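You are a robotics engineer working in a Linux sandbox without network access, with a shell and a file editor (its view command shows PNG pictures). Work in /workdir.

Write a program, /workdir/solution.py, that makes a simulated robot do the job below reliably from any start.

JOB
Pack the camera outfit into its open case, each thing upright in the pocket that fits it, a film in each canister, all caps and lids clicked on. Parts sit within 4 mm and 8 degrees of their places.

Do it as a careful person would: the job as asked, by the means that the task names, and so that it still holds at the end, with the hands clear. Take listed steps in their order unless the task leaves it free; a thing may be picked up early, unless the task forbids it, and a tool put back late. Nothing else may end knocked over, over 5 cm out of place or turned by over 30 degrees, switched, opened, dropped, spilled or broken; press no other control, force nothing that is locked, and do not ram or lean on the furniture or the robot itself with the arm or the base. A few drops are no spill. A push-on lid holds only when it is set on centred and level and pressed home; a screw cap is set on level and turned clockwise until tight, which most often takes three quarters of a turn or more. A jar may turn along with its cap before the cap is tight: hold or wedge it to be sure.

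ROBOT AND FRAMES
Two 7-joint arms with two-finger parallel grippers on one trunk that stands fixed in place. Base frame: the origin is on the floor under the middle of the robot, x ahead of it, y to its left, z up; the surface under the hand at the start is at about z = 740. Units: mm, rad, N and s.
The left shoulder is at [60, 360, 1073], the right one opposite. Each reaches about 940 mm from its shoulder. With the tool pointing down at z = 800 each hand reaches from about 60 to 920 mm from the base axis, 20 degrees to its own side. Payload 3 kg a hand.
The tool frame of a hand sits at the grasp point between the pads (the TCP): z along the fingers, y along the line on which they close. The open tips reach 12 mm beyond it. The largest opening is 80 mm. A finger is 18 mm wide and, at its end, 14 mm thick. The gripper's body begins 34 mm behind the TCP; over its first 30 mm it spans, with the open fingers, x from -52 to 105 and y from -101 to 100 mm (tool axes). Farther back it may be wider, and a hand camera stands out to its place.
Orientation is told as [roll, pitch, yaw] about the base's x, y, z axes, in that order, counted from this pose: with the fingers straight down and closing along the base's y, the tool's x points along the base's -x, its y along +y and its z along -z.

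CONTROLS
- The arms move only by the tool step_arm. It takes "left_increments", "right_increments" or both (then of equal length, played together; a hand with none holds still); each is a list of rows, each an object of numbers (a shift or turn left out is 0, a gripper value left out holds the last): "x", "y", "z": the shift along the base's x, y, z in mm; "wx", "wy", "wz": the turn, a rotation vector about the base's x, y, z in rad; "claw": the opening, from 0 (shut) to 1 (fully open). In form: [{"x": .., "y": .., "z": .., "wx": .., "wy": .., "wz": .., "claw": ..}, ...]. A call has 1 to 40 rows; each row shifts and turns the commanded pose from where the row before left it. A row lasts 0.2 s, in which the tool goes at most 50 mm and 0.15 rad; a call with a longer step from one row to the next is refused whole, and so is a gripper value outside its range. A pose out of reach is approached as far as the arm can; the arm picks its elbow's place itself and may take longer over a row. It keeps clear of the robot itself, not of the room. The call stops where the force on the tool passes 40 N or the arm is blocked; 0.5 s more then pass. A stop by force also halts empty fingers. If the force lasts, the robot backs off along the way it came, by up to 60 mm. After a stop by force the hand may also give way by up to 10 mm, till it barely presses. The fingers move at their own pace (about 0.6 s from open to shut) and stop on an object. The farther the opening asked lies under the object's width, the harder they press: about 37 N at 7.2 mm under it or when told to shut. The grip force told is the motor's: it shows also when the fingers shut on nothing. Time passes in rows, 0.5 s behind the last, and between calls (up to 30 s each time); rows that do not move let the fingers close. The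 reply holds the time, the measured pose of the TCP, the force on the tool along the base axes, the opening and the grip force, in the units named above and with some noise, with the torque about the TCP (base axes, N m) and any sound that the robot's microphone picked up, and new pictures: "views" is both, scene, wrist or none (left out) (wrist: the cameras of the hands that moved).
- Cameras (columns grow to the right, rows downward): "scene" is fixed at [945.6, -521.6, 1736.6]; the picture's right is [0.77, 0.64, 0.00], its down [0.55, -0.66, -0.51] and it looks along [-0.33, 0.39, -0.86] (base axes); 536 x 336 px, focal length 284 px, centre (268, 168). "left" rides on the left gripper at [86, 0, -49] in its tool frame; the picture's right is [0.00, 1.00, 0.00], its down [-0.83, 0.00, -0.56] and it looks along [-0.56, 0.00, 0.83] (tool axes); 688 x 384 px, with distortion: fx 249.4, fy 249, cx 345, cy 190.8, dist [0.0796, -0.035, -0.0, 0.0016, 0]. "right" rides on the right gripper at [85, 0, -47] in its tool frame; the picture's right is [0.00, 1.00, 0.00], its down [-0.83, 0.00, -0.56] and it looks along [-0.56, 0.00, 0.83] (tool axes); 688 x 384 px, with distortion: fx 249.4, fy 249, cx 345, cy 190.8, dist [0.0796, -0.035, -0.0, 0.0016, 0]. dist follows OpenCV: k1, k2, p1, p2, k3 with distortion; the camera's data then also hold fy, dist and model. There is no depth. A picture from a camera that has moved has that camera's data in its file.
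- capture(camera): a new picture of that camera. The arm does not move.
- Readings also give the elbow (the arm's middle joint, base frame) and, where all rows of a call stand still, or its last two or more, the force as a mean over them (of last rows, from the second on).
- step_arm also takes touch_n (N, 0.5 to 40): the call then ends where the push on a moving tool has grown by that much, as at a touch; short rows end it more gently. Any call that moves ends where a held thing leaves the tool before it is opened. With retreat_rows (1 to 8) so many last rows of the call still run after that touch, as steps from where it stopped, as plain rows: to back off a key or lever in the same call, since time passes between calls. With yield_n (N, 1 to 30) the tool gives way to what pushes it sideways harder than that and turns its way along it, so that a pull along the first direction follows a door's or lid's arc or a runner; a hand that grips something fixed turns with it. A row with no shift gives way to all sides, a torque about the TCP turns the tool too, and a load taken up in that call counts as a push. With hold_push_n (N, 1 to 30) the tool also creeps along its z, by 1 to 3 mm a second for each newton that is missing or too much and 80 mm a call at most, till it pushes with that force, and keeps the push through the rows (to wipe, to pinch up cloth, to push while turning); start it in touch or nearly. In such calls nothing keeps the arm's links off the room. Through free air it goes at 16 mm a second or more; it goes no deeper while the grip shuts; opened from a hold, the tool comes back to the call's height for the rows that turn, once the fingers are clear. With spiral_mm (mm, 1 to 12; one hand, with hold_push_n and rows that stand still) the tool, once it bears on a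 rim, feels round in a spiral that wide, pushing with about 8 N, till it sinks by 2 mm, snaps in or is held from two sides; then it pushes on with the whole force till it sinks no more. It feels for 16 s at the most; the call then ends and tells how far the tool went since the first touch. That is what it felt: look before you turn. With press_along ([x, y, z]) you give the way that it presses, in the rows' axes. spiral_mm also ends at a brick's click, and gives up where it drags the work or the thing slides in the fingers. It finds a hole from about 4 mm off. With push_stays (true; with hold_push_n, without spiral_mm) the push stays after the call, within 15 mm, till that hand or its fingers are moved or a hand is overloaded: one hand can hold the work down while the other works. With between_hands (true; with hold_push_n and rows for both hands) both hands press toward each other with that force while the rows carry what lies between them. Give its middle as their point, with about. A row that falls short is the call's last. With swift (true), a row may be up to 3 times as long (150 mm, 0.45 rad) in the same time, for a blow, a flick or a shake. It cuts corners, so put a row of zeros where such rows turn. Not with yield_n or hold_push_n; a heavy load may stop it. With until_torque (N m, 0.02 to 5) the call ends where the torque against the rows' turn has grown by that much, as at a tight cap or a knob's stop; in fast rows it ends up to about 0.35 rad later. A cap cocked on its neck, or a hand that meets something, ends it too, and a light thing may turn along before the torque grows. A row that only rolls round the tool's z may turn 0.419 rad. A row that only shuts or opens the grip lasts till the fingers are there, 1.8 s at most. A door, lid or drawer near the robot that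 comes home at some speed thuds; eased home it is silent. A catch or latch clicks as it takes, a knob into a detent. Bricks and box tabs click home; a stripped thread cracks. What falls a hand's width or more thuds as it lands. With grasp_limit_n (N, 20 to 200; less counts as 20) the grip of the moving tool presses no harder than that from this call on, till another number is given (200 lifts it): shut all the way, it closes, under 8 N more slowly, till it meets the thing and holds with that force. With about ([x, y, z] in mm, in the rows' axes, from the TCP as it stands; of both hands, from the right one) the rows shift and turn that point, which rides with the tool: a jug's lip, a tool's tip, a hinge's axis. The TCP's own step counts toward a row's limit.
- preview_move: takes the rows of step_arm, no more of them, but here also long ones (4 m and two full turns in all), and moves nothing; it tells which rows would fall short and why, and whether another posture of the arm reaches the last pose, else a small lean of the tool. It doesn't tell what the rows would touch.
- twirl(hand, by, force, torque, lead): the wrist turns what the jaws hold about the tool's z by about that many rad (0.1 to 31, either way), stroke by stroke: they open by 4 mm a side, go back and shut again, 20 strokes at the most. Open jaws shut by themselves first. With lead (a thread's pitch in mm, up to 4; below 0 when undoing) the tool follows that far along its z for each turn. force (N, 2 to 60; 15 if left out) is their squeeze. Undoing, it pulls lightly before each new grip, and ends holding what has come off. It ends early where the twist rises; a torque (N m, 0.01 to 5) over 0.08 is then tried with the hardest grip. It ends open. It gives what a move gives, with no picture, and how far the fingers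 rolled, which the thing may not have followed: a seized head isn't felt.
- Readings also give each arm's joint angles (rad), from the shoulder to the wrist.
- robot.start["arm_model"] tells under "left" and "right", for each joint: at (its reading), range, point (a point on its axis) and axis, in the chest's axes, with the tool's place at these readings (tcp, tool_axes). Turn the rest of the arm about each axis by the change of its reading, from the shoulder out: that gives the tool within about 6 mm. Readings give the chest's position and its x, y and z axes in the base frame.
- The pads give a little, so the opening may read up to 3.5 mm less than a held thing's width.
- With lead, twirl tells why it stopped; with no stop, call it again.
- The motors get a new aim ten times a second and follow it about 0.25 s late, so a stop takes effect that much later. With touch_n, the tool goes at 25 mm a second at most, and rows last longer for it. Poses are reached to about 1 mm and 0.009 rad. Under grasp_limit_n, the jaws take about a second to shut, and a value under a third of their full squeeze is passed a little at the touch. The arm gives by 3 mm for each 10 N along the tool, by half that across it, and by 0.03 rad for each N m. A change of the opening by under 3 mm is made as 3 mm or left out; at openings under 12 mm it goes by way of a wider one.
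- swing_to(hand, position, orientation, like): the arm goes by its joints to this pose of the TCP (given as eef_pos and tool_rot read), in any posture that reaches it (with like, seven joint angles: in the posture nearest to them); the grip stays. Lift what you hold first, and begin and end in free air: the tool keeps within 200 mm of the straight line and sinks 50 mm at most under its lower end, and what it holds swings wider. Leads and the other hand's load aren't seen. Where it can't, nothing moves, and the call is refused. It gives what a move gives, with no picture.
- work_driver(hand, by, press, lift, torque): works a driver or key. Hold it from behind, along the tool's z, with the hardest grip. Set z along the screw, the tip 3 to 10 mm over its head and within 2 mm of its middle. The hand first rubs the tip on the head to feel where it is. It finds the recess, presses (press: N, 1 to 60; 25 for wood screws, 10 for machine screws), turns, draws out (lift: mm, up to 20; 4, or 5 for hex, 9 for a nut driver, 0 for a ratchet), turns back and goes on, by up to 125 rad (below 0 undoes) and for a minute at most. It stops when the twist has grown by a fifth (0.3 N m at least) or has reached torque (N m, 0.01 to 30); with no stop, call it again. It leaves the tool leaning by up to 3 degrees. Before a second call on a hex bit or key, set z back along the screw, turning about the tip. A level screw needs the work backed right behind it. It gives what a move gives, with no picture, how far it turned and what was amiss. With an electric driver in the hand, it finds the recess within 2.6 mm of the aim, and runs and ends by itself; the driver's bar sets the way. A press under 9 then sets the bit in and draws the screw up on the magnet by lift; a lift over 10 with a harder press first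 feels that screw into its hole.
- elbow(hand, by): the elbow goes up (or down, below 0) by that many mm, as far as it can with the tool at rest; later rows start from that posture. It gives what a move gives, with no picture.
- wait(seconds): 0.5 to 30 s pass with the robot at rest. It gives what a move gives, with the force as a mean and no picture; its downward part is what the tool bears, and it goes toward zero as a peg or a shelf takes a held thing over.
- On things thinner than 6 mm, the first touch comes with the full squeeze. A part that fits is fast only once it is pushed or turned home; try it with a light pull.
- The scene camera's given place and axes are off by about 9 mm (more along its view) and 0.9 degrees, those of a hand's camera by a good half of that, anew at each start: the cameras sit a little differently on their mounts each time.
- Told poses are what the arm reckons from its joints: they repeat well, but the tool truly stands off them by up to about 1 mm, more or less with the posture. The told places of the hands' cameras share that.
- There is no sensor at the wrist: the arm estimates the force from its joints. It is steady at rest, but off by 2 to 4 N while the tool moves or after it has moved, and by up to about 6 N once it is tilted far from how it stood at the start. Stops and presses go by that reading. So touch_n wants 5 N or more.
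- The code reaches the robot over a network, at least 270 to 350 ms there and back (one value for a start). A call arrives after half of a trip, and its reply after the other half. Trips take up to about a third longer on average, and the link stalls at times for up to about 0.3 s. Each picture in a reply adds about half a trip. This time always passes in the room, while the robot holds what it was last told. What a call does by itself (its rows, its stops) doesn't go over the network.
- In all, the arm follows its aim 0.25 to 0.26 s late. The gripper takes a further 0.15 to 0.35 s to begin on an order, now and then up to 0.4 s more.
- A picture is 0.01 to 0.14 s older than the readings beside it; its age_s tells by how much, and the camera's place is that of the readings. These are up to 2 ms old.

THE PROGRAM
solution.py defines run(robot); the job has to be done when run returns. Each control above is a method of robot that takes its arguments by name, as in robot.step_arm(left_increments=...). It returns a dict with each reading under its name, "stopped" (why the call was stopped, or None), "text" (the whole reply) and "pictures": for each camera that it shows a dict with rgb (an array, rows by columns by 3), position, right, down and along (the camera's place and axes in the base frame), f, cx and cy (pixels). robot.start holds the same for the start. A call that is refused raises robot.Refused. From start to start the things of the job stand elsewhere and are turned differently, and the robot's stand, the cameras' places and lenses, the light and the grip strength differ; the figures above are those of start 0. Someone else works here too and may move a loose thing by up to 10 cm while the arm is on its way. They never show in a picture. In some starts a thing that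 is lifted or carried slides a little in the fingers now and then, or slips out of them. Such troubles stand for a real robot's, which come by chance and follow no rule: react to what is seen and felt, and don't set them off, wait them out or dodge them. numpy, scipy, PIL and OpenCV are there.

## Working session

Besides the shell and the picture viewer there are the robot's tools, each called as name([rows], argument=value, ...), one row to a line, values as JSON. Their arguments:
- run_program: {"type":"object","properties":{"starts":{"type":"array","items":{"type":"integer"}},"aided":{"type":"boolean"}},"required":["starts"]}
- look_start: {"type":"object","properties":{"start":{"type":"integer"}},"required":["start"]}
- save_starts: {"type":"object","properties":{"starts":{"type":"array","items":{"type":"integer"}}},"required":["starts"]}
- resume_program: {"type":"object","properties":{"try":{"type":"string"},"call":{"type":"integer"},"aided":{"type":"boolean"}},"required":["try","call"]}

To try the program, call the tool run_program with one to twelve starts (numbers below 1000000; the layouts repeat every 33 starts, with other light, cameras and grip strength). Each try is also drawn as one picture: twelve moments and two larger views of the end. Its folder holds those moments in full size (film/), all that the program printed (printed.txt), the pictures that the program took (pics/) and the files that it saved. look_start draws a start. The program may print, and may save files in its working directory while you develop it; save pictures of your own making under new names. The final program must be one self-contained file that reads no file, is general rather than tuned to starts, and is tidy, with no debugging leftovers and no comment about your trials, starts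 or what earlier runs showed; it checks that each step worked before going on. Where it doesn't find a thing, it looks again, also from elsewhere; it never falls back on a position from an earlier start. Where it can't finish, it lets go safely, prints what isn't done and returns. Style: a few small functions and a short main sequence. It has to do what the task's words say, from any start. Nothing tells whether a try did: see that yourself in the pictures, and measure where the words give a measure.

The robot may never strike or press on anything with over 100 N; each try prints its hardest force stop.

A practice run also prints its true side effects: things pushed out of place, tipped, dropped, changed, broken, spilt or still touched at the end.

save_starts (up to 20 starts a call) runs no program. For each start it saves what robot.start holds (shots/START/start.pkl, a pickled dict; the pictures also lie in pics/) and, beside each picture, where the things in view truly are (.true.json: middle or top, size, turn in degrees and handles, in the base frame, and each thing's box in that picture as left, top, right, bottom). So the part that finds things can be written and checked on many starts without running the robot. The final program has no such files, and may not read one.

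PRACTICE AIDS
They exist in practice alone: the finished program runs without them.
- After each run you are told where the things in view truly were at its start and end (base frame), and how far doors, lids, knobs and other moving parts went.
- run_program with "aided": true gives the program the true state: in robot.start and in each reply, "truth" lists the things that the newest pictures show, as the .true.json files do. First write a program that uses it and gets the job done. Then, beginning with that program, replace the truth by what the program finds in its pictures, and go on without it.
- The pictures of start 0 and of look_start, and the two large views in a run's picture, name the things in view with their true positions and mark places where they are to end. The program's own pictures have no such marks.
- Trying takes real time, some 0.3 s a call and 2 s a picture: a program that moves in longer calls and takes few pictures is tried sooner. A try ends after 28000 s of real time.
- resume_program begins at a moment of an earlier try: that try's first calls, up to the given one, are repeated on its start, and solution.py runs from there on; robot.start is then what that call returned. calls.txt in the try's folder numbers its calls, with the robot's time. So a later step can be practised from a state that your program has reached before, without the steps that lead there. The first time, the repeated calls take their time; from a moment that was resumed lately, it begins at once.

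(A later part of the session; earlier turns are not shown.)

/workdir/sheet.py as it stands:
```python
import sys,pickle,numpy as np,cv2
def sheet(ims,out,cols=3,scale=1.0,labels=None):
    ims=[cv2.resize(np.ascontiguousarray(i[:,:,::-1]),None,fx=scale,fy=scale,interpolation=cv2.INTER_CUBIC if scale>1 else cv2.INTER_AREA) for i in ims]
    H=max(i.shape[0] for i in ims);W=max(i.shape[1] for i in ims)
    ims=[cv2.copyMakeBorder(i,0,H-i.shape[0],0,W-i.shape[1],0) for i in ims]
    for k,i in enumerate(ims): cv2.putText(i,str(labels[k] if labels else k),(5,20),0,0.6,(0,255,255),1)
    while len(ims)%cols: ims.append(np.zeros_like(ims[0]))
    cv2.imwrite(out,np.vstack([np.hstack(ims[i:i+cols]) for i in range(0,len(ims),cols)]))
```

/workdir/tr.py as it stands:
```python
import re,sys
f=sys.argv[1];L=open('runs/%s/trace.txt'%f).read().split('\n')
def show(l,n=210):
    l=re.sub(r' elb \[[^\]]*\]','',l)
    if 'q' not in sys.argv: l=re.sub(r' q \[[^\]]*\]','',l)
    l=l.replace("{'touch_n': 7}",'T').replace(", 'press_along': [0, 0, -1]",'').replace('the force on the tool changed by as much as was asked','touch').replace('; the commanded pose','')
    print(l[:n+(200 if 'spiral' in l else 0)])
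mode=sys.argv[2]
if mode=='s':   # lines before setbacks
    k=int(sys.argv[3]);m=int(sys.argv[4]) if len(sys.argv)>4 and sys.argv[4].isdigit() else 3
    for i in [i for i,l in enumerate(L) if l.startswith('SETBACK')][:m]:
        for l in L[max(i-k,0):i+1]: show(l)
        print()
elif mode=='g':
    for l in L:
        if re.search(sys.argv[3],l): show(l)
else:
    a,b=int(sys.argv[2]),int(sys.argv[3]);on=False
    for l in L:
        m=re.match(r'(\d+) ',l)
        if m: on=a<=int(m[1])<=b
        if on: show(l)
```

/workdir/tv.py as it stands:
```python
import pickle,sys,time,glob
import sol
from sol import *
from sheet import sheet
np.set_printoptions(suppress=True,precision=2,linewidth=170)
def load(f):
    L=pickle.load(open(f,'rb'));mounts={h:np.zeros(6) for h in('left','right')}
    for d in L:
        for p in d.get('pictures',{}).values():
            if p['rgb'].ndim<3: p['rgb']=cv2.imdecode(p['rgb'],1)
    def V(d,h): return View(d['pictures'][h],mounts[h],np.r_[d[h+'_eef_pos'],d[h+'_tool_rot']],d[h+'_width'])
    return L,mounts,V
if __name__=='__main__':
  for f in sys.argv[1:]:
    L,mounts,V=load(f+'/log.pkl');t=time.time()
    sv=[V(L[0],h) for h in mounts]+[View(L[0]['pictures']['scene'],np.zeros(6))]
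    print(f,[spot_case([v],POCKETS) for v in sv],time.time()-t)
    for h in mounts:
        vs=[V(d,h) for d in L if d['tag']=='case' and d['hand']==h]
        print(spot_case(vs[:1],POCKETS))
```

run_program(starts=[35,36,38,39,42,43,44,46,47,49,50,55], aided=true)

```text
start 35: the program ran to its end; ended at 165 s after 85 calls; force stops 0; side effects: none; picture: runs/016_start35/film.png
truly, at the start (base frame, mm): film camera middle [613.0, 488.0, 783.0], turned -164.0 degrees; light meter middle [863.0, 574.0, 776.0], turned 43.0 degrees; flash unit middle [910.0, 374.0, 781.0], turned -78.0 degrees; short lens middle [408.0, 178.0, 762.0], turned -115.0 degrees; medium lens middle [531.0, 395.0, 770.0], turned -158.0 degrees; long lens middle [721.0, 357.0, 784.0], turned -2.0 degrees; film canister middle [703.0, -232.0, 766.0], turned 18.0 degrees; film roll middle [903.0, -202.0, 763.0], turned -84.0 degrees; film canister middle [721.0, -322.0, 766.0], turned 32.0 degrees; film roll middle [828.0, -251.0, 763.0], turned 64.0 degrees; film canister middle [585.0, -146.0, 766.0], turned -157.0 degrees; film roll middle [619.0, -339.0, 763.0], turned 130.0 degrees; small lens cap middle [859.0, -328.0, 746.0], turned -60.0 degrees; medium lens cap middle [897.0, -102.0, 746.0], turned -111.0 degrees; large lens cap middle [595.0, -456.0, 746.0], turned -65.0 degrees; canister lid middle [436.0, -223.0, 745.0], turned -61.0 degrees
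truly, at the end (base frame, mm): film camera middle [613.0, 488.0, 783.0], turned -164.0 degrees; light meter middle [863.0, 574.0, 776.0], turned 43.0 degrees; flash unit middle [910.0, 374.0, 781.0], turned -78.0 degrees; short lens middle [408.0, 178.0, 762.0], turned -115.0 degrees; medium lens middle [531.0, 395.0, 770.0], turned -158.0 degrees; long lens middle [721.0, 357.0, 784.0], turned -2.0 degrees; film canister middle [703.0, -232.0, 766.0], turned 18.0 degrees; film roll middle [903.0, -202.0, 763.0], turned -84.0 degrees; film canister middle [721.0, -322.0, 766.0], turned 32.0 degrees; film roll middle [828.0, -251.0, 763.0], turned 64.0 degrees; film canister middle [585.0, -146.0, 766.0], turned -157.0 degrees; film roll middle [619.0, -339.0, 763.0], turned 130.0 degrees; small lens cap middle [859.0, -328.0, 746.0], turned -60.0 degrees; medium lens cap middle [897.0, -102.0, 746.0], turned -111.0 degrees; large lens cap middle [595.0, -456.0, 746.0], turned -65.0 degrees; canister lid middle [436.0, -223.0, 745.0], turned -61.0 degrees
 marked, on_mat = footprints(views, TABLE)
                           ~~~~~~~~~~^^^^^^^^^^^^^^
  File "solution.py", line 422, in footprints
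    mat = cv2.convexHull(np.argwhere(labels == np.bincount(labels[labels > 0]).argmax())[:, ::-1].astype(np.int32))
                                               ~~~~~~~~~~~~~~~~~~~~~~~~~~~~~~~~~~~~~~^^
ValueError: attempt to get argmax of an empty sequence

start 36: the program ran to its end; ended at 1548 s after 706 calls; force stops 2, the hardest at 50 N; side effects: none; picture: runs/016_start36/film.png
truly, at the start (base frame, mm): film camera middle [731.0, 349.0, 783.0], turned 50.0 degrees; light meter middle [857.0, 97.0, 776.0], turned 120.0 degrees; flash unit middle [862.0, 356.0, 781.0], turned 103.0 degrees; short lens middle [436.0, -100.0, 762.0], turned -134.0 degrees; medium lens middle [617.0, 238.0, 770.0], turned -70.0 degrees; long lens middle [871.0, 215.0, 784.0], turned -119.0 degrees; film canister middle [460.0, -226.0, 766.0], turned 83.0 degrees; film roll middle [670.0, -370.0, 763.0], turned -11.0 degrees; film canister middle [829.0, -226.0, 766.0], turned -106.0 degrees; film roll middle [534.0, -273.0, 763.0], turned -150.0 degrees; film canister middle [855.0, -284.0, 766.0], turned 110.0 degrees; film roll middle [789.0, -417.0, 763.0], turned -130.0 degrees; small lens cap middle [720.0, -432.0, 746.0], turned 154.0 degrees; medium lens cap middle [711.0, -284.0, 746.0], turned -136.0 degrees; large lens cap middle [386.0, -276.0, 746.0], turned -170.0 degrees; canister lid middle [535.0, -351.0, 745.0], turned -45.0 degrees
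truly, at the end (base frame, mm): film camera middle [700.0, 72.0, 795.0], turned -90.0 degrees; light meter middle [606.0, 125.0, 788.0], turned 90.0 degrees; flash unit middle [607.0, 65.0, 793.0], turned 90.0 degrees; short lens middle [609.0, -151.0, 774.0], turned -133.0 degrees; medium lens middle [700.0, -140.0, 782.0], turned -108.0 degrees; long lens middle [700.0, -52.0, 796.0], turned -5.0 degrees; film canister middle [607.0, -97.0, 778.0], turned 101.0 degrees; film canister middle [608.0, -48.0, 778.0], turned -6.0 degrees; film canister middle [607.0, 1.0, 778.0], turned -68.0 degrees; small lens cap middle [609.0, -151.0, 794.0], turned -170.0 degrees; medium lens cap middle [700.0, -140.0, 810.0], turned -158.0 degrees; large lens cap middle [700.0, -52.0, 838.0], turned -169.0 degrees; canister lid middle [608.0, -48.0, 804.0], turned -19.0 degrees; canister lid middle [607.0, 1.0, 804.0], turned -4.0 degrees; canister lid middle [607.0, -97.0, 804.0], turned -41.0 degrees
setback: the hand met something on its way to the canister lid
setback: the medium lens cap did not go home
not packed: []

start 38: the program ran to its end; ended at 728 s after 342 calls; force stops 0; side effects: outfit flash is still touched; picture: runs/016_start38/film.png
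truly, at the start (base frame, mm): film camera middle [717.0, 470.0, 783.0], turned 20.0 degrees; light meter middle [708.0, 355.0, 776.0], turned 86.0 degrees; flash unit middle [896.0, 210.0, 781.0], turned -60.0 degrees; short lens middle [479.0, 166.0, 762.0], turned 94.0 degrees; medium lens middle [477.0, 319.0, 770.0], turned -164.0 degrees; long lens middle [472.0, 424.0, 784.0], turned 80.0 degrees; film canister middle [852.0, -420.0, 766.0], turned 110.0 degrees; film roll middle [420.0, 100.0, 763.0], turned -50.0 degrees; film canister middle [863.0, -162.0, 766.0], turned -48.0 degrees; film roll middle [604.0, -143.0, 763.0], turned 167.0 degrees; film canister middle [644.0, -264.0, 766.0], turned 111.0 degrees; film roll middle [721.0, -263.0, 763.0], turned 102.0 degrees; small lens cap middle [471.0, -51.0, 746.0], turned -114.0 degrees; medium lens cap middle [745.0, -185.0, 746.0], turned -78.0 degrees; large lens cap middle [524.0, -211.0, 746.0], turned 5.0 degrees; canister lid middle [452.0, -288.0, 745.0], turned -94.0 degrees
truly, at the end (base frame, mm): film camera middle [717.0, 470.0, 783.0], turned 20.0 degrees; light meter middle [574.0, 459.0, 751.0], turned 150.0 degrees; flash unit middle [479.0, 589.0, 997.0], turned -28.0 degrees; short lens middle [564.0, 370.0, 762.0], turned 151.0 degrees; medium lens middle [477.0, 319.0, 770.0], turned -164.0 degrees; long lens middle [472.0, 424.0, 784.0], turned 80.0 degrees; film canister middle [852.0, -420.0, 766.0], turned 110.0 degrees; film roll middle [349.0, -156.0, 763.0], turned -73.0 degrees; film canister middle [863.0, -162.0, 766.0], turned -48.0 degrees; film roll middle [563.0, -299.0, 763.0], turned 156.0 degrees; film canister middle [644.0, -264.0, 766.0], turned 111.0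 degrees; film roll middle [721.0, -263.0, 763.0], turned 102.0 degrees; small lens cap middle [348.0, 205.0, 746.0], turned -69.0 degrees; medium lens cap middle [745.0, -185.0, 746.0], turned -78.0 degrees; large lens cap middle [516.0, -370.0, 746.0], turned -17.0 degrees; canister lid middle [452.0, -288.0, 745.0], turned -94.0 degrees
setback: the fingers missed the flash unit
setback: the fingers missed the flash unit
setback: the fingers missed the flash unit
setback: the fingers missed the flash unit
setback: the fingers missed the flash unit
setback: the fingers missed the flash unit
setback: the fingers missed the flash unit
not packed: ['canister', 'film', 'canister lid', 'canister', 'film', 'canister lid', 'canister', 'film', 'canister lid', 'short lens', 'small lens cap', 'medium lens', 'medium lens cap', 'long lens', 'large lens cap', 'camera', 'flash unit', 'light meter']

start 39: the program ran to its end; ended at 1223 s after 594 calls; force stops 0; side effects: none; picture: runs/016_start39/film.png
truly, at the start (base frame, mm): film camera middle [441.0, 196.0, 783.0], turned -73.0 degrees; light meter middle [680.0, 454.0, 776.0], turned 103.0 degrees; flash unit middle [644.0, 390.0, 781.0], turned 60.0 degrees; short lens middle [436.0, 334.0, 762.0], turned 165.0 degrees; medium lens middle [596.0, 288.0, 770.0], turned -44.0 degrees; long lens middle [929.0, 367.0, 784.0], turned 3.0 degrees; film canister middle [773.0, -425.0, 766.0], turned -126.0 degrees; film roll middle [872.0, -192.0, 763.0], turned 179.0 degrees; film canister middle [732.0, -259.0, 766.0], turned -97.0 degrees; film roll middle [837.0, -135.0, 763.0], turned 125.0 degrees; film canister middle [844.0, -246.0, 766.0], turned 12.0 degrees; film roll middle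 [740.0, -192.0, 763.0], turned -154.0 degrees; small lens cap middle [537.0, -471.0, 746.0], turned 19.0 degrees; medium lens cap middle [397.0, 21.0, 746.0], turned 67.0 degrees; large lens cap middle [492.0, -295.0, 746.0], turned -89.0 degrees; canister lid middle [662.0, -259.0, 745.0], turned 149.0 degrees
truly, at the end (base frame, mm): film camera middle [699.0, 123.0, 795.0], turned -90.0 degrees; light meter middle [607.0, 176.0, 788.0], turned 90.0 degrees; flash unit middle [607.0, 116.0, 793.0], turned 90.0 degrees; short lens middle [608.0, -99.0, 774.0], turned 165.0 degrees; medium lens middle [700.0, -90.0, 782.0], turned -33.0 degrees; long lens middle [700.0, 2.0, 796.0], turned 61.0 degrees; film canister middle [608.0, -46.0, 778.0], turned -97.0 degrees; film canister middle [608.0, 4.0, 778.0], turned -76.0 degrees; small lens cap middle [608.0, -99.0, 794.0], turned 66.0 degrees; medium lens cap middle [700.0, -90.0, 810.0], turned 90.0 degrees; large lens cap middle [700.0, 2.0, 838.0], turned -78.0 degrees; canister lid middle [608.0, 4.0, 804.0], turned 172.0 degrees; canister lid middle [608.0, -46.0, 804.0], turned 95.0 degrees; canister lid middle [608.0, 54.0, 804.0], turned 46.0 degrees
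not packed: []

start 42: the program ran to its end; ended at 1428 s after 675 calls; force stops 0; side effects: none; picture: runs/016_start42/film.png
truly, at the start (base frame, mm): film camera middle [616.0, 346.0, 783.0], turned -170.0 degrees; light meter middle [595.0, 565.0, 776.0], turned -66.0 degrees; flash unit middle [844.0, 473.0, 781.0], turned 132.0 degrees; short lens middle [899.0, 338.0, 762.0], turned 89.0 degrees; medium lens middle [807.0, 321.0, 770.0], turned -163.0 degrees; long lens middle [709.0, 566.0, 784.0], turned 104.0 degrees; film canister middle [805.0, -144.0, 766.0], turned -110.0 degrees; film roll middle [659.0, -133.0, 763.0], turned 120.0 degrees; film canister middle [875.0, -121.0, 766.0], turned -141.0 degrees; film roll middle [704.0, -221.0, 763.0], turned 26.0 degrees; film canister middle [785.0, -317.0, 766.0], turned 161.0 degrees; film roll middle [761.0, -400.0, 763.0], turned 128.0 degrees; small lens cap middle [528.0, -363.0, 746.0], turned -15.0 degrees; medium lens cap middle [588.0, -261.0, 746.0], turned -141.0 degrees; large lens cap middle [393.0, -367.0, 746.0], turned 97.0 degrees; canister lid middle [450.0, 25.0, 745.0], turned 135.0 degrees
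truly, at the end (base frame, mm): film camera middle [699.0, 173.0, 795.0], turned -90.0 degrees; light meter middle [608.0, 226.0, 788.0], turned -90.0 degrees; flash unit middle [608.0, 165.0, 793.0], turned 90.0 degrees; short lens middle [608.0, -50.0, 774.0], turned -134.0 degrees; medium lens middle [701.0, -39.0, 782.0], turned -163.0 degrees; long lens middle [700.0, 49.0, 796.0], turned 71.0 degrees; film canister middle [607.0, 3.0, 778.0], turned 175.0 degrees; small lens cap middle [608.0, -50.0, 794.0], turned 19.0 degrees; medium lens cap middle [701.0, -39.0, 810.0], turned -141.0 degrees; large lens cap middle [700.0, 49.0, 838.0], turned 5.0 degrees; canister lid middle [609.0, 54.0, 804.0], turned 86.0 degrees; canister lid middle [606.0, 102.0, 804.0], turned 74.0 degrees; canister lid middle [607.0, 3.0, 804.0], turned -69.0 degrees
setback: the short lens slipped out of the fingers
not packed: []

start 43: the program ran to its end; ended at 1241 s after 583 calls; force stops 0; side effects: none; picture: runs/016_start43/film.png
truly, at the start (base frame, mm): film camera middle [425.0, 287.0, 783.0], turned -125.0 degrees; light meter middle [414.0, 421.0, 776.0], turned 53.0 degrees; flash unit middle [854.0, 345.0, 781.0], turned 48.0 degrees; short lens middle [589.0, 468.0, 762.0], turned 164.0 degrees; medium lens middle [565.0, 327.0, 770.0], turned -35.0 degrees; long lens middle [683.0, 362.0, 784.0], turned 34.0 degrees; film canister middle [717.0, -196.0, 766.0], turned 27.0 degrees; film roll middle [735.0, -260.0, 763.0], turned -94.0 degrees; film canister middle [864.0, -144.0, 766.0], turned 27.0 degrees; film roll middle [850.0, -68.0, 763.0], turned -82.0 degrees; film canister middle [618.0, -446.0, 766.0], turned 3.0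 degrees; film roll middle [522.0, -347.0, 763.0], turned -93.0 degrees; small lens cap middle [587.0, -142.0, 746.0], turned -145.0 degrees; medium lens cap middle [479.0, -94.0, 746.0], turned 102.0 degrees; large lens cap middle [366.0, -184.0, 746.0], turned -47.0 degrees; canister lid middle [602.0, -266.0, 745.0], turned 45.0 degrees
truly, at the end (base frame, mm): film camera middle [699.0, 173.0, 795.0], turned -90.0 degrees; light meter middle [607.0, 225.0, 788.0], turned -90.0 degrees; flash unit middle [607.0, 165.0, 793.0], turned 90.0 degrees; short lens middle [607.0, -50.0, 774.0], turned 118.0 degrees; medium lens middle [699.0, -38.0, 782.0], turned -50.0 degrees; long lens middle [700.0, 49.0, 796.0], turned 11.0 degrees; film canister middle [607.0, 3.0, 778.0], turned 43.0 degrees; small lens cap middle [607.0, -50.0, 794.0], turned -145.0 degrees; medium lens cap middle [699.0, -38.0, 810.0], turned 80.0 degrees; large lens cap middle [700.0, 49.0, 838.0], turned -1.0 degrees; canister lid middle [607.0, 53.0, 804.0], turned 82.0 degrees; canister lid middle [607.0, 104.0, 804.0], turned -37.0 degrees; canister lid middle [607.0, 3.0, 804.0], turned 45.0 degrees
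not packed: []

start 44: the program ran to its end; ended at 885 s after 404 calls; force stops 0; side effects: none; picture: runs/016_start44/film.png
truly, at the start (base frame, mm): film camera middle [695.0, 431.0, 783.0], turned -124.0 degrees; light meter middle [931.0, 376.0, 776.0], turned -120.0 degrees; flash unit middle [548.0, 627.0, 781.0], turned 40.0 degrees; short lens middle [387.0, 194.0, 762.0], turned 157.0 degrees; medium lens middle [439.0, 401.0, 770.0], turned -42.0 degrees; long lens middle [875.0, 304.0, 784.0], turned 173.0 degrees; film canister middle [394.0, -212.0, 766.0], turned 77.0 degrees; film roll middle [557.0, -110.0, 763.0], turned 7.0 degrees; film canister middle [787.0, -220.0, 766.0], turned 50.0 degrees; film roll middle [794.0, -80.0, 763.0], turned 93.0 degrees; film canister middle [873.0, -134.0, 766.0], turned 35.0 degrees; film roll middle [793.0, -297.0, 763.0], turned 87.0 degrees; small lens cap middle [677.0, -426.0, 746.0], turned 40.0 degrees; medium lens cap middle [591.0, -192.0, 746.0], turned 61.0 degrees; large lens cap middle [682.0, -174.0, 746.0], turned 164.0 degrees; canister lid middle [467.0, -24.0, 745.0], turned -171.0 degrees
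truly, at the end (base frame, mm): film camera middle [695.0, 431.0, 783.0], turned -124.0 degrees; light meter middle [931.0, 376.0, 776.0], turned -120.0 degrees; flash unit middle [548.0, 627.0, 781.0], turned 40.0 degrees; medium lens middle [439.0, 401.0, 770.0], turned -42.0 degrees; long lens middle [804.0, 421.0, 784.0], turned -15.0 degrees; film canister middle [394.0, -212.0, 766.0], turned 77.0 degrees; film roll middle [516.0, -251.0, 763.0], turned -5.0 degrees; film canister middle [787.0, -220.0, 766.0], turned 50.0 degrees; film roll middle [794.0, -80.0, 763.0], turned 93.0 degrees; film canister middle [873.0, -134.0, 766.0], turned 35.0 degrees; film roll middle [793.0, -297.0, 763.0], turned 87.0 degrees; small lens cap middle [677.0, -426.0, 746.0], turned 40.0 degrees; medium lens cap middle [591.0, -192.0, 746.0], turned 61.0 degrees; large lens cap middle [682.0, -174.0, 746.0], turned 164.0 degrees; canister lid middle [465.0, -176.0, 745.0], turned -171.0 degrees; canister lid middle [730.0, -87.0, 745.0], turned 83.0 degrees
setback: the hand met something on its way to the light meter
setback: the hand met something on its way to the light meter
setback: the hand met something on its way to the light meter
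setback: the hand met something on its way to the light meter
setback: the hand met something on its way to the light meter
setback: the hand met something on its way to the light meter
setback: the hand met something on its way to the light meter
not packed: ['canister', 'film', 'canister lid', 'canister', 'film', 'canister lid', 'canister', 'film', 'canister lid', 'short lens', 'small lens cap', 'medium lens', 'medium lens cap', 'long lens', 'large lens cap', 'camera', 'flash unit', 'light meter']

start 46: the program ran to its end; ended at 1251 s after 600 calls; force stops 0; side effects: outfit flash is still touched; picture: runs/016_start46/film.png
truly, at the start (base frame, mm): film camera middle [600.0, 354.0, 783.0], turned -104.0 degrees; light meter middle [855.0, 447.0, 776.0], turned -47.0 degrees; flash unit middle [831.0, 525.0, 781.0], turned 40.0 degrees; short lens middle [413.0, 102.0, 762.0], turned -125.0 degrees; medium lens middle [630.0, 517.0, 770.0], turned -11.0 degrees; long lens middle [834.0, 289.0, 784.0], turned 66.0 degrees; film canister middle [401.0, -160.0, 766.0], turned 144.0 degrees; film roll middle [811.0, -175.0, 763.0], turned -161.0 degrees; film canister middle [735.0, -382.0, 766.0], turned 54.0 degrees; film roll middle [882.0, -80.0, 763.0], turned 7.0 degrees; film canister middle [740.0, -248.0, 766.0], turned -164.0 degrees; film roll middle [805.0, -411.0, 763.0], turned 11.0 degrees; small lens cap middle [520.0, -246.0, 746.0], turned 35.0 degrees; medium lens cap middle [646.0, -255.0, 746.0], turned -146.0 degrees; large lens cap middle [655.0, -152.0, 746.0], turned 124.0 degrees; canister lid middle [622.0, -378.0, 745.0], turned -109.0 degrees
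truly, at the end (base frame, mm): film camera middle [696.0, 171.0, 795.0], turned -90.0 degrees; light meter middle [855.0, 447.0, 776.0], turned -47.0 degrees; flash unit middle [519.0, 589.0, 996.0], turned 90.0 degrees; short lens middle [605.0, -51.0, 774.0], turned -161.0 degrees; medium lens middle [697.0, -41.0, 782.0], turned -46.0 degrees; long lens middle [698.0, 48.0, 796.0], turned -21.0 degrees; film canister middle [606.0, 103.0, 778.0], turned 149.0 degrees; film canister middle [605.0, 3.0, 778.0], turned 83.0 degrees; film canister middle [604.0, 52.0, 778.0], turned -126.0 degrees; small lens cap middle [605.0, -51.0, 794.0], turned 45.0 degrees; medium lens cap middle [697.0, -41.0, 810.0], turned -147.0 degrees; large lens cap middle [698.0, 48.0, 838.0], turned 100.0 degrees; canister lid middle [605.0, 3.0, 804.0], turned -75.0 degrees; canister lid middle [604.0, 52.0, 804.0], turned -122.0 degrees; canister lid middle [606.0, 103.0, 804.0], turned -50.0 degrees
setback: the long lens slipped out of the fingers
setback: the left hand did not get to [605. 162. 860.]
setback: the flash unit met something above the mat
setback: the flash unit met something above the mat
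setback: the flash unit met something above the mat
setback: the flash unit met something above the mat
setback: the flash unit met something above the mat
not packed: ['flash unit', 'light meter']

start 47: the program ran to its end; ended at 881 s after 379 calls; force stops 0; side effects: outfit flash is still touched; picture: runs/016_start47/film.png
truly, at the start (base frame, mm): film camera middle [713.0, 448.0, 783.0], turned -52.0 degrees; light meter middle [728.0, 202.0, 776.0], turned 57.0 degrees; flash unit middle [943.0, 220.0, 781.0], turned 26.0 degrees; short lens middle [645.0, 289.0, 762.0], turned -116.0 degrees; medium lens middle [478.0, 396.0, 770.0], turned -79.0 degrees; long lens middle [857.0, 234.0, 784.0], turned -177.0 degrees; film canister middle [823.0, -372.0, 766.0], turned 82.0 degrees; film roll middle [449.0, -277.0, 763.0], turned 106.0 degrees; film canister middle [704.0, -389.0, 766.0], turned -24.0 degrees; film roll middle [437.0, 0.0, 763.0], turned 62.0 degrees; film canister middle [673.0, -228.0, 766.0], turned -95.0 degrees; film roll middle [626.0, -332.0, 763.0], turned -138.0 degrees; small lens cap middle [589.0, -463.0, 746.0], turned -127.0 degrees; medium lens cap middle [702.0, -513.0, 746.0], turned 132.0 degrees; large lens cap middle [830.0, -163.0, 746.0], turned 166.0 degrees; canister lid middle [554.0, -237.0, 745.0], turned 7.0 degrees
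truly, at the end (base frame, mm): film camera middle [713.0, 448.0, 783.0], turned -52.0 degrees; light meter middle [728.0, 202.0, 776.0], turned 57.0 degrees; flash unit middle [504.0, 590.0, 1011.0], turned -143.0 degrees; medium lens middle [478.0, 396.0, 770.0], turned -79.0 degrees; long lens middle [781.0, 276.0, 784.0], turned -51.0 degrees; film canister middle [823.0, -372.0, 766.0], turned 82.0 degrees; film roll middle [449.0, -277.0, 763.0], turned 106.0 degrees; film canister middle [704.0, -389.0, 766.0], turned -24.0 degrees; film roll middle [348.0, 278.0, 763.0], turned 84.0 degrees; film canister middle [780.0, -297.0, 767.0], turned -118.0 degrees; film roll middle [626.0, -332.0, 763.0], turned -138.0 degrees; small lens cap middle [589.0, -463.0, 746.0], turned -127.0 degrees; medium lens cap middle [702.0, -513.0, 746.0], turned 132.0 degrees; large lens cap middle [541.0, -347.0, 746.0], turned -79.0 degrees; canister lid middle [420.0, -202.0, 745.0], turned 19.0 degrees; canister lid middle [883.0, -320.0, 745.0], turned -160.0 degrees
setback: the flash unit is not where it was
setback: the fingers missed the flash unit
setback: the fingers missed the flash unit
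setback: the left hand did not get to [ 860.   30. 1025.]
setback: the left hand did not get to [ 860.   30. 1025.]
setback: the fingers missed the flash unit
setback: the fingers missed the flash unit
not packed: ['canister', 'film', 'canister lid', 'canister', 'film', 'canister lid', 'canister', 'film', 'canister lid', 'short lens', 'small lens cap', 'medium lens', 'medium lens cap', 'long lens', 'large lens cap', 'camera', 'flash unit', 'light meter']

start 49: the program ran to its end; ended at 1427 s after 684 calls; force stops 0; side effects: none; picture: runs/016_start49/film.png
truly, at the start (base frame, mm): film camera middle [864.0, 333.0, 783.0], turned 41.0 degrees; light meter middle [644.0, 420.0, 776.0], turned 143.0 degrees; flash unit middle [512.0, 344.0, 781.0], turned -108.0 degrees; short lens middle [564.0, 423.0, 762.0], turned -159.0 degrees; medium lens middle [646.0, 315.0, 770.0], turned 93.0 degrees; long lens middle [765.0, 540.0, 784.0], turned 81.0 degrees; film canister middle [919.0, -151.0, 766.0], turned -21.0 degrees; film roll middle [481.0, -62.0, 763.0], turned 86.0 degrees; film canister middle [671.0, -172.0, 766.0], turned 0.0 degrees; film roll middle [823.0, -105.0, 763.0], turned -21.0 degrees; film canister middle [768.0, -262.0, 766.0], turned 105.0 degrees; film roll middle [659.0, -312.0, 763.0], turned 140.0 degrees; small lens cap middle [665.0, -381.0, 746.0], turned 26.0 degrees; medium lens cap middle [428.0, -342.0, 746.0], turned -177.0 degrees; large lens cap middle [557.0, -196.0, 746.0], turned -10.0 degrees; canister lid middle [859.0, -356.0, 745.0], turned 142.0 degrees
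truly, at the end (base frame, mm): film camera middle [703.0, 173.0, 795.0], turned -90.0 degrees; light meter middle [611.0, 227.0, 788.0], turned 90.0 degrees; flash unit middle [611.0, 166.0, 793.0], turned -90.0 degrees; short lens middle [610.0, -49.0, 774.0], turned -171.0 degrees; medium lens middle [703.0, -39.0, 782.0], turned 82.0 degrees; long lens middle [701.0, 51.0, 796.0], turned 45.0 degrees; film canister middle [609.0, 4.0, 778.0], turned -137.0 degrees; film canister middle [610.0, 104.0, 778.0], turned 24.0 degrees; small lens cap middle [610.0, -49.0, 794.0], turned 60.0 degrees; medium lens cap middle [703.0, -39.0, 810.0], turned -178.0 degrees; large lens cap middle [701.0, 51.0, 838.0], turned -11.0 degrees; canister lid middle [610.0, 104.0, 804.0], turned 107.0 degrees; canister lid middle [608.0, 53.0, 804.0], turned -13.0 degrees; canister lid middle [609.0, 4.0, 804.0], turned 68.0 degrees
setback: the film is not where it was
not packed: []

start 50: the program ran to its end; ended at 1505 s after 672 calls; force stops 1, the hardest at 40 N; side effects: none; picture: runs/016_start50/film.png
truly, at the start (base frame, mm): film camera middle [712.0, 260.0, 783.0], turned -137.0 degrees; light meter middle [547.0, 362.0, 776.0], turned 45.0 degrees; flash unit middle [412.0, 282.0, 781.0], turned -16.0 degrees; short lens middle [934.0, 170.0, 762.0], turned 13.0 degrees; medium lens middle [816.0, 389.0, 770.0], turned -130.0 degrees; long lens middle [698.0, 409.0, 784.0], turned -59.0 degrees; film canister middle [686.0, -299.0, 766.0], turned -56.0 degrees; film roll middle [756.0, -267.0, 763.0], turned -54.0 degrees; film canister middle [788.0, -514.0, 766.0], turned -33.0 degrees; film roll middle [728.0, -362.0, 763.0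], turned 84.0 degrees; film canister middle [648.0, -380.0, 766.0], turned -11.0 degrees; film roll middle [506.0, -373.0, 763.0], turned 67.0 degrees; small lens cap middle [719.0, -467.0, 746.0], turned -118.0 degrees; medium lens cap middle [416.0, -236.0, 746.0], turned -44.0 degrees; large lens cap middle [467.0, -143.0, 746.0], turned 28.0 degrees; canister lid middle [881.0, -292.0, 745.0], turned 5.0 degrees
truly, at the end (base frame, mm): film camera middle [699.0, 73.0, 795.0], turned -90.0 degrees; light meter middle [607.0, 125.0, 788.0], turned -90.0 degrees; flash unit middle [607.0, 65.0, 793.0], turned -90.0 degrees; short lens middle [608.0, -150.0, 774.0], turned -126.0 degrees; medium lens middle [701.0, -141.0, 782.0], turned -154.0 degrees; long lens middle [701.0, -51.0, 796.0], turned -80.0 degrees; film canister middle [609.0, 3.0, 778.0], turned -35.0 degrees; film canister middle [609.0, -96.0, 778.0], turned 12.0 degrees; film canister middle [608.0, -46.0, 778.0], turned 24.0 degrees; small lens cap middle [608.0, -150.0, 794.0], turned -83.0 degrees; medium lens cap middle [701.0, -141.0, 810.0], turned -100.0 degrees; large lens cap middle [701.0, -51.0, 838.0], turned 29.0 degrees; canister lid middle [609.0, 3.0, 804.0], turned 15.0 degrees; canister lid middle [608.0, -46.0, 804.0], turned 99.0 degrees; canister lid middle [609.0, -96.0, 804.0], turned -158.0 degrees
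setback: the hand met something on its way to the canister lid
setback: the medium lens cap is not where it was
setback: the camera slipped out of the fingers
setback: the long lens slipped out of the fingers
not packed: []

start 55: the program did not end by itself; ended at 118 s after 66 calls; force stops 0; side effects: none; picture: runs/016_start55/film.png
truly, at the start (base frame, mm): film camera middle [658.0, 333.0, 783.0], turned -97.0 degrees; light meter middle [654.0, 222.0, 776.0], turned -148.0 degrees; flash unit middle [721.0, 323.0, 781.0], turned 2.0 degrees; short lens middle [532.0, 339.0, 762.0], turned -97.0 degrees; medium lens middle [822.0, 188.0, 770.0], turned -32.0 degrees; long lens middle [479.0, 221.0, 784.0], turned -21.0 degrees; film canister middle [712.0, -505.0, 766.0], turned 88.0 degrees; film roll middle [730.0, -236.0, 763.0], turned -103.0 degrees; film canister middle [904.0, -214.0, 766.0], turned 55.0 degrees; film roll middle [553.0, -233.0, 763.0], turned 113.0 degrees; film canister middle [472.0, -354.0, 766.0], turned 28.0 degrees; film roll middle [777.0, -296.0, 763.0], turned 43.0 degrees; small lens cap middle [348.0, -462.0, 746.0], turned 112.0 degrees; medium lens cap middle [593.0, -471.0, 746.0], turned 124.0 degrees; large lens cap middle [792.0, -551.0, 746.0], turned 26.0 degrees; canister lid middle [444.0, -102.0, 745.0], turned 97.0 degrees
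truly, at the end (base frame, mm): film camera middle [658.0, 333.0, 783.0], turned -97.0 degrees; light meter middle [654.0, 222.0, 776.0], turned -148.0 degrees; flash unit middle [721.0, 323.0, 781.0], turned 2.0 degrees; short lens middle [532.0, 339.0, 762.0], turned -97.0 degrees; medium lens middle [822.0, 188.0, 770.0], turned -32.0 degrees; long lens middle [479.0, 221.0, 784.0], turned -21.0 degrees; film canister middle [712.0, -505.0, 766.0], turned 88.0 degrees; film roll middle [730.0, -236.0, 763.0], turned -103.0 degrees; film canister middle [904.0, -214.0, 766.0], turned 55.0 degrees; film roll middle [553.0, -233.0, 763.0], turned 113.0 degrees; film canister middle [472.0, -354.0, 766.0], turned 28.0 degrees; film roll middle [777.0, -296.0, 763.0], turned 43.0 degrees; small lens cap middle [348.0, -462.0, 746.0], turned 112.0 degrees; medium lens cap middle [593.0, -471.0, 746.0], turned 124.0 degrees; large lens cap middle [792.0, -551.0, 746.0], turned 26.0 degrees; canister lid middle [444.0, -102.0, 745.0], turned 97.0 degrees
```

```bash
cd /workdir; ls runs/016_start55 runs/016_start35; cat runs/016_start55/printed.txt | tail -5; tail -3 runs/016_start55/trace.txt | cut -c1-300; tail -3 runs/016_start55/calls.txt; grep -c . runs/016_start35/trace.txt; grep -E "^(stock|real)" runs/016_start*/trace.txt | cut -c1-90 | grep real
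```

```text
runs/016_start35:
calls.txt
film
film.png
log.pkl
pics
printed.txt
solution.py
trace.txt

runs/016_start55:
calls.txt
film
film.png
pics
printed.txt
solution.py
trace.txt
64 capture right log 31 
65 117.3 r 10   [559.6, -348.7, 1025.1] [-0.002, 0.3, 3.096] F [-0.7, 0.7, -0.1] w 80.0 q [-0.51, -0.23, 0.55, 2.52, 0.19, 0.53, -3.21] elb [77.0, -321.0, 1397.0]  
66 capture right log 32 
64 113.5 s capture
65 117.3 s step_arm
66 117.6 s capture
104
runs/016_start35/trace.txt:real 388.6068871021271 cpu 36.456342973
runs/016_start36/trace.txt:real 1921.2694931030273 cpu 144.449952731
runs/016_start38/trace.txt:real 1091.2861413955688 cpu 94.690639592
runs/016_start39/trace.txt:real 1602.3540930747986 cpu 100.569297352
runs/016_start42/trace.txt:real 1778.5555710792542 cpu 108.002611638
runs/016_start43/trace.txt:real 1635.3242444992065 cpu 100.149978357
runs/016_start44/trace.txt:real 1191.0742361545563 cpu 114.537646478
runs/016_start46/trace.txt:real 1624.4078896045685 cpu 98.677462648
runs/016_start47/trace.txt:real 1209.6024479866028 cpu 108.245855803
runs/016_start49/trace.txt:real 1825.9417972564697 cpu 129.585784568
runs/016_start50/trace.txt:real 1810.6667850017548 cpu 126.400108815
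```

```bash
cd /workdir && python - <<'E'
from tv import *
out=[];lab=[]
for r in ('016_start35',):
    L,m,V=load('runs/%s/log.pkl'%r)
    for i in (1,8,10,17,24,26):
        d=L[i];v=V(d,d['hand']);out.append(d['pictures'][d['hand']]['rgb']);lab.append('%s %d'%(r,i))
        sh=v.green/(v.rgb[...,1]+15);print(i,np.percentile(sh,[30,50,70,92]),v.solid.mean())
sheet(out,'view/a.png',3,.7,lab)
E
```

```text
1 [-0.02 -0.    0.11  0.14] 0.6490862
8 [0.09 0.12 0.14 0.15] 0.28427887
10 [-0.04  0.01  0.12  0.14] 0.53256804
17 [-0.12 -0.1  -0.    0.05] 0.9353352
24 [-0.13 -0.08  0.04  0.05] 0.8366549
26 [-0.12 -0.07  0.04  0.05] 0.86410344
```

View /workdir/view/a.png

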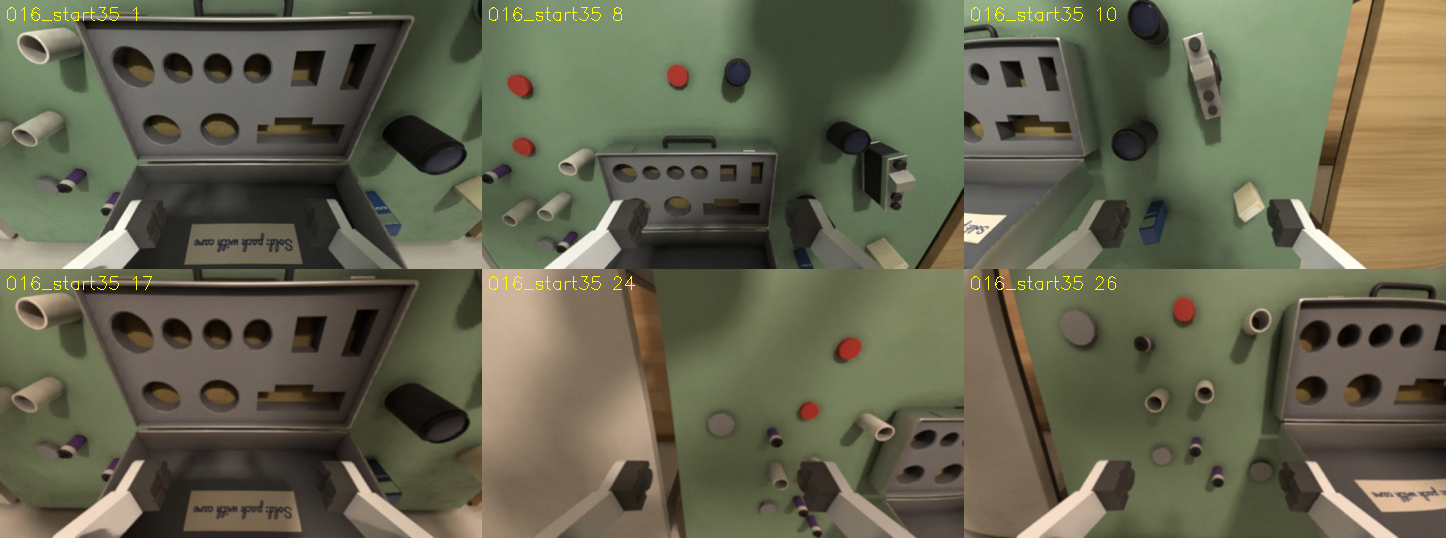

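```bash
cd /workdir && python tr.py 016_start44 s 9 1 | cut -c1-170; python tr.py 016_start46 s 7 3 | cut -c1-200;  python tr.py 016_start47 s 8 2 | cut -c1-170
```

```text
ASIDE light meter [931. 376.] [780. 540.] left 0.45 6.0
171 383.8 l 1  claw [804.0, 420.1, 850.9] [-0.002, 0.157, -0.401] F [0.5, -0.3, -2.4] w 54.4  
172 385.7 l 1 {'hand': 'left', 'by': 200}  [803.7, 420.3, 850.5] [-0.002, 0.157, -0.401] F [-0.7, 0.7, -1.8] w 54.4  
173 390.6 l 20   [931.5, 376.2, 881.0] [-0.002, 0.455, 3.117] F [0.9, -0.4, -1.6] w 54.4  
174 392.1 l 2   [931.7, 375.8, 836.4] [0.0, 0.454, 3.122] F [-0.2, -1.4, -0.5] w 54.4  
175 capture left log 57 hover:light meter
seen [-0.073  0.058  0.     0.     0.     0.003] 0.75
176 394.1 l 1   [931.6, 376.0, 835.0] [0.0, 0.452, 3.123] F [-0.6, -0.5, -1.6] w 54.4  
177 397.5 l 11 T  [936.2, 374.0, 809.3] [0.009, 0.469, 3.128] F [-1.1, -1.2, -2.3] w 54.4 stopped in row 11 (left hand): the arm was blocked (forearm on something outside
SETBACK the hand met something on its way to the light meter

479 1010.2 l 1   [733.0, 564.1, 849.7] [0.002, 0.0, -0.202] F [1.6, -0.2, 1.0] w 73.7  
480 1013.4 l 11 T  [733.0, 564.4, 810.2] [0.002, 0.0, -0.202] F [1.3, -0.1, 0.6] w 73.7  
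481 1015.6 l 1  claw [733.0, 564.3, 810.4] [0.003, 0.0, -0.202] F [1.0, -0.8, 0.8] w 57.8  
482 1017.4 l 4   [732.3, 563.9, 850.2] [0.002, 0.001, -0.202] F [1.7, 0.2, -3.8] w 57.8  
483 capture left log 127 lifted:long lens
held [ 0.569  0.602 -0.001  0.    -0.     0.   ] 0.74
484 1020.3 l 27   [719.3, 481.7, 860.4] [0.004, -0.001, -0.306] F [1.2, -0.5, -0.1] w 47.9 stopped in row 5 (left hand): the held thing left the tool is now the measured one 
SETBACK the long lens slipped out of the fingers

580 1213.0 l 4   [829.8, 524.8, 846.5] [-0.002, 0.0, -0.866] F [2.2, 0.3, -1.2] w 31.5  
581 capture left log 153 lifted:flash unit
held [ 2.527 -0.666 -0.005 -0.     0.    -0.227] 0.64
582 1217.3 l 11   [718.8, 382.2, 870.6] [-0.002, -0.001, -0.003] F [2.1, 0.0, -0.5] w 31.5  
583 1221.0 l 13   [604.5, 161.9, 905.6] [-0.002, -0.001, -0.005] F [1.4, -0.7, -0.2] w 31.5  
584 capture left log 154 seat:flash unit
585 1223.5 l 3   [605.6, 162.0, 871.4] [-0.005, -0.01, -0.005] F [-4.6, 2.6, 22.2] w 31.5  
SETBACK the left hand did not get to [605. 162. 860.]

585 1223.5 l 3   [605.6, 162.0, 871.4] [-0.005, -0.01, -0.005] F [-4.6, 2.6, 22.2] w 31.5  
SETBACK the left hand did not get to [605. 162. 860.]
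586 1225.2 l 4   [604.1, 162.0, 894.5] [0.005, 0.007, -0.005] F [0.7, -0.4, -0.9] w 31.5  
587 1226.7 l 2   [605.7, 161.5, 903.7] [0.002, 0.004, 0.002] F [0.5, 0.0, -1.1] w 31.5  
588 1229.1 l 6   [520.7, 200.1, 875.9] [-0.003, -0.01, -0.002] F [-0.4, -3.7, 11.5] w 31.5  
589 1230.8 l 3   [486.8, 201.4, 845.6] [0.0, 0.007, -0.002] F [-11.9, -3.3, 14.2] w 31.9  
590 1232.3 l 13 T  [486.4, 201.7, 843.3] [0.002, 0.01, 0.0] F [-0.1, 0.8, -0.8] w 31.9 stopped in row 2 (left hand): touch now li 
SETBACK the flash unit met something above the mat

ASIDE flash unit [943. 217.] [660. 372.] left 0.7 5.1
210 505.0 l 1  claw [780.2, 275.1, 850.9] [-0.001, 0.148, -0.597] F [1.3, -1.0, 0.0] w 48.1  
211 506.4 l 1   [779.9, 275.8, 870.7] [0.0, 0.152, -0.597] F [1.7, -0.6, 0.5] w 48.1  
212 511.2 l 19   [820.4, 256.6, 869.5] [0.004, 0.702, 3.094] F [-2.1, -0.3, 1.1] w 48.1  
213 513.3 l 1 {'hand': 'left', 'by': 200}  [820.7, 256.1, 869.9] [0.007, 0.701, 3.1] F [0.5, -2.4, -0.2] w 48.1  
214 515.2 l 3   [943.4, 216.4, 844.1] [0.007, 0.698, 3.1] F [1.5, -1.1, 0.3] w 48.1  
215 capture left log 60 hover:flash unit
seen [-0.04   0.712  0.     0.     0.     0.134] 0.41
SETBACK the flash unit is not where it was

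ASIDE flash unit [943. 219.] [660. 372.] left 0.7 6.0
236 564.9 l 1  claw [559.9, 348.5, 1025.0] [0.005, 0.298, -3.099] F [-2.0, -0.7, -0.6] w 72.1  
237 568.2 l 10   [942.1, 218.8, 844.3] [0.002, 0.695, 3.095] F [1.0, -1.8, -1.5] w 72.1  
238 capture left log 70 hover:flash unit
seen [ 0.115  0.409  0.     0.     0.    -0.037] 0.74
239 570.3 l 1   [942.4, 218.5, 845.3] [0.002, 0.698, 3.053] F [1.3, -1.4, -1.7] w 72.1  
240 573.6 l 11 T  [942.7, 218.7, 805.2] [0.002, 0.698, 3.055] F [1.0, -2.0, 3.2] w 72.1  
241 575.8 l 1  claw [942.7, 218.7, 805.4] [0.003, 0.698, 3.055] F [1.0, -2.0, 3.2] w 50.5  
SETBACK the fingers missed the flash unit
```

```bash
cd /workdir && python tr.py 016_start46 572 584 | cut -c1-170; python ov.py 016_start46:152,153,154 016_start47:60,70 016_start44:57 | cut -c1-200
```

```text
572 1194.8 l 1   [652.1, 164.5, 864.8] [0.002, 0.002, 1.569] F [1.4, 0.7, 0.9] w 54.7  
573 1196.4 l 1  claw [652.0, 164.3, 864.5] [0.002, 0.002, 1.569] F [1.0, 0.6, 0.5] w 47.9  
574 1201.1 l 18   [718.9, 293.5, 869.9] [0.002, 0.002, -0.87] F [1.1, -0.3, 1.1] w 47.9  
575 1203.5 l 6   [830.0, 526.0, 845.7] [-0.002, 0.0, -0.866] F [1.5, -0.3, 2.2] w 47.9  
576 capture left log 152 hover:flash unit
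seen [-0.3   -0.237  0.     0.     0.    -0.   ] 0.8
577 1205.6 l 1   [830.2, 525.5, 846.1] [-0.002, 0.0, -0.866] F [1.2, -0.2, 2.2] w 47.9  
578 1208.9 l 11 T  [830.0, 525.1, 806.6] [-0.002, 0.0, -0.866] F [0.3, 1.0, 1.0] w 47.9  
579 1211.1 l 1  claw [830.0, 525.1, 806.8] [-0.002, 0.0, -0.866] F [0.2, 1.2, 1.2] w 31.9  
580 1213.0 l 4   [829.8, 524.8, 846.5] [-0.002, 0.0, -0.866] F [2.2, 0.3, -1.2] w 31.5  
581 capture left log 153 lifted:flash unit
held [ 2.527 -0.666 -0.005 -0.     0.    -0.227] 0.64
582 1217.3 l 11   [718.8, 382.2, 870.6] [-0.002, -0.001, -0.003] F [2.1, 0.0, -0.5] w 31.5  
583 1221.0 l 13   [604.5, 161.9, 905.6] [-0.002, -0.001, -0.005] F [1.4, -0.7, -0.2] w 31.5  
584 capture left log 154 seat:flash unit
016_start46 152 hover:flash unit believed [831.61 524.91 740.     0.     0.     0.7 ] true (array([831. , 525. , 740. ,   0. ,   0. ,   0.7]), 0)
016_start46 153 lifted:flash unit believed [829.7  524.71 779.7    0.    -0.    -2.44] true (array([831. , 522. , 753. ,   0. ,   0. ,   0.7]), 1)
016_start46 154 seat:flash unit believed [605.24 164.29 838.8    0.    -0.    -1.58] true (array([606.  , 162.  , 812.  ,   0.  ,   0.  ,   1.57]), 0)
016_start47 60 hover:flash unit believed [943.35 216.54 740.     0.     0.     1.77] true (array([943.  , 220.  , 740.  ,   0.  ,   0.  ,   0.45]), 0)
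016_start47 70 hover:flash unit believed [943.31 219.48 740.     0.     0.     0.45] true (array([943.  , 220.  , 740.  ,   0.  ,   0.  ,   0.45]), 0)
016_start44 57 hover:light meter believed [931.41 376.42 740.     0.     0.     1.05] true (array([931.  , 376.  , 740.  ,   0.  ,   0.  ,  -2.09]), 0)
```

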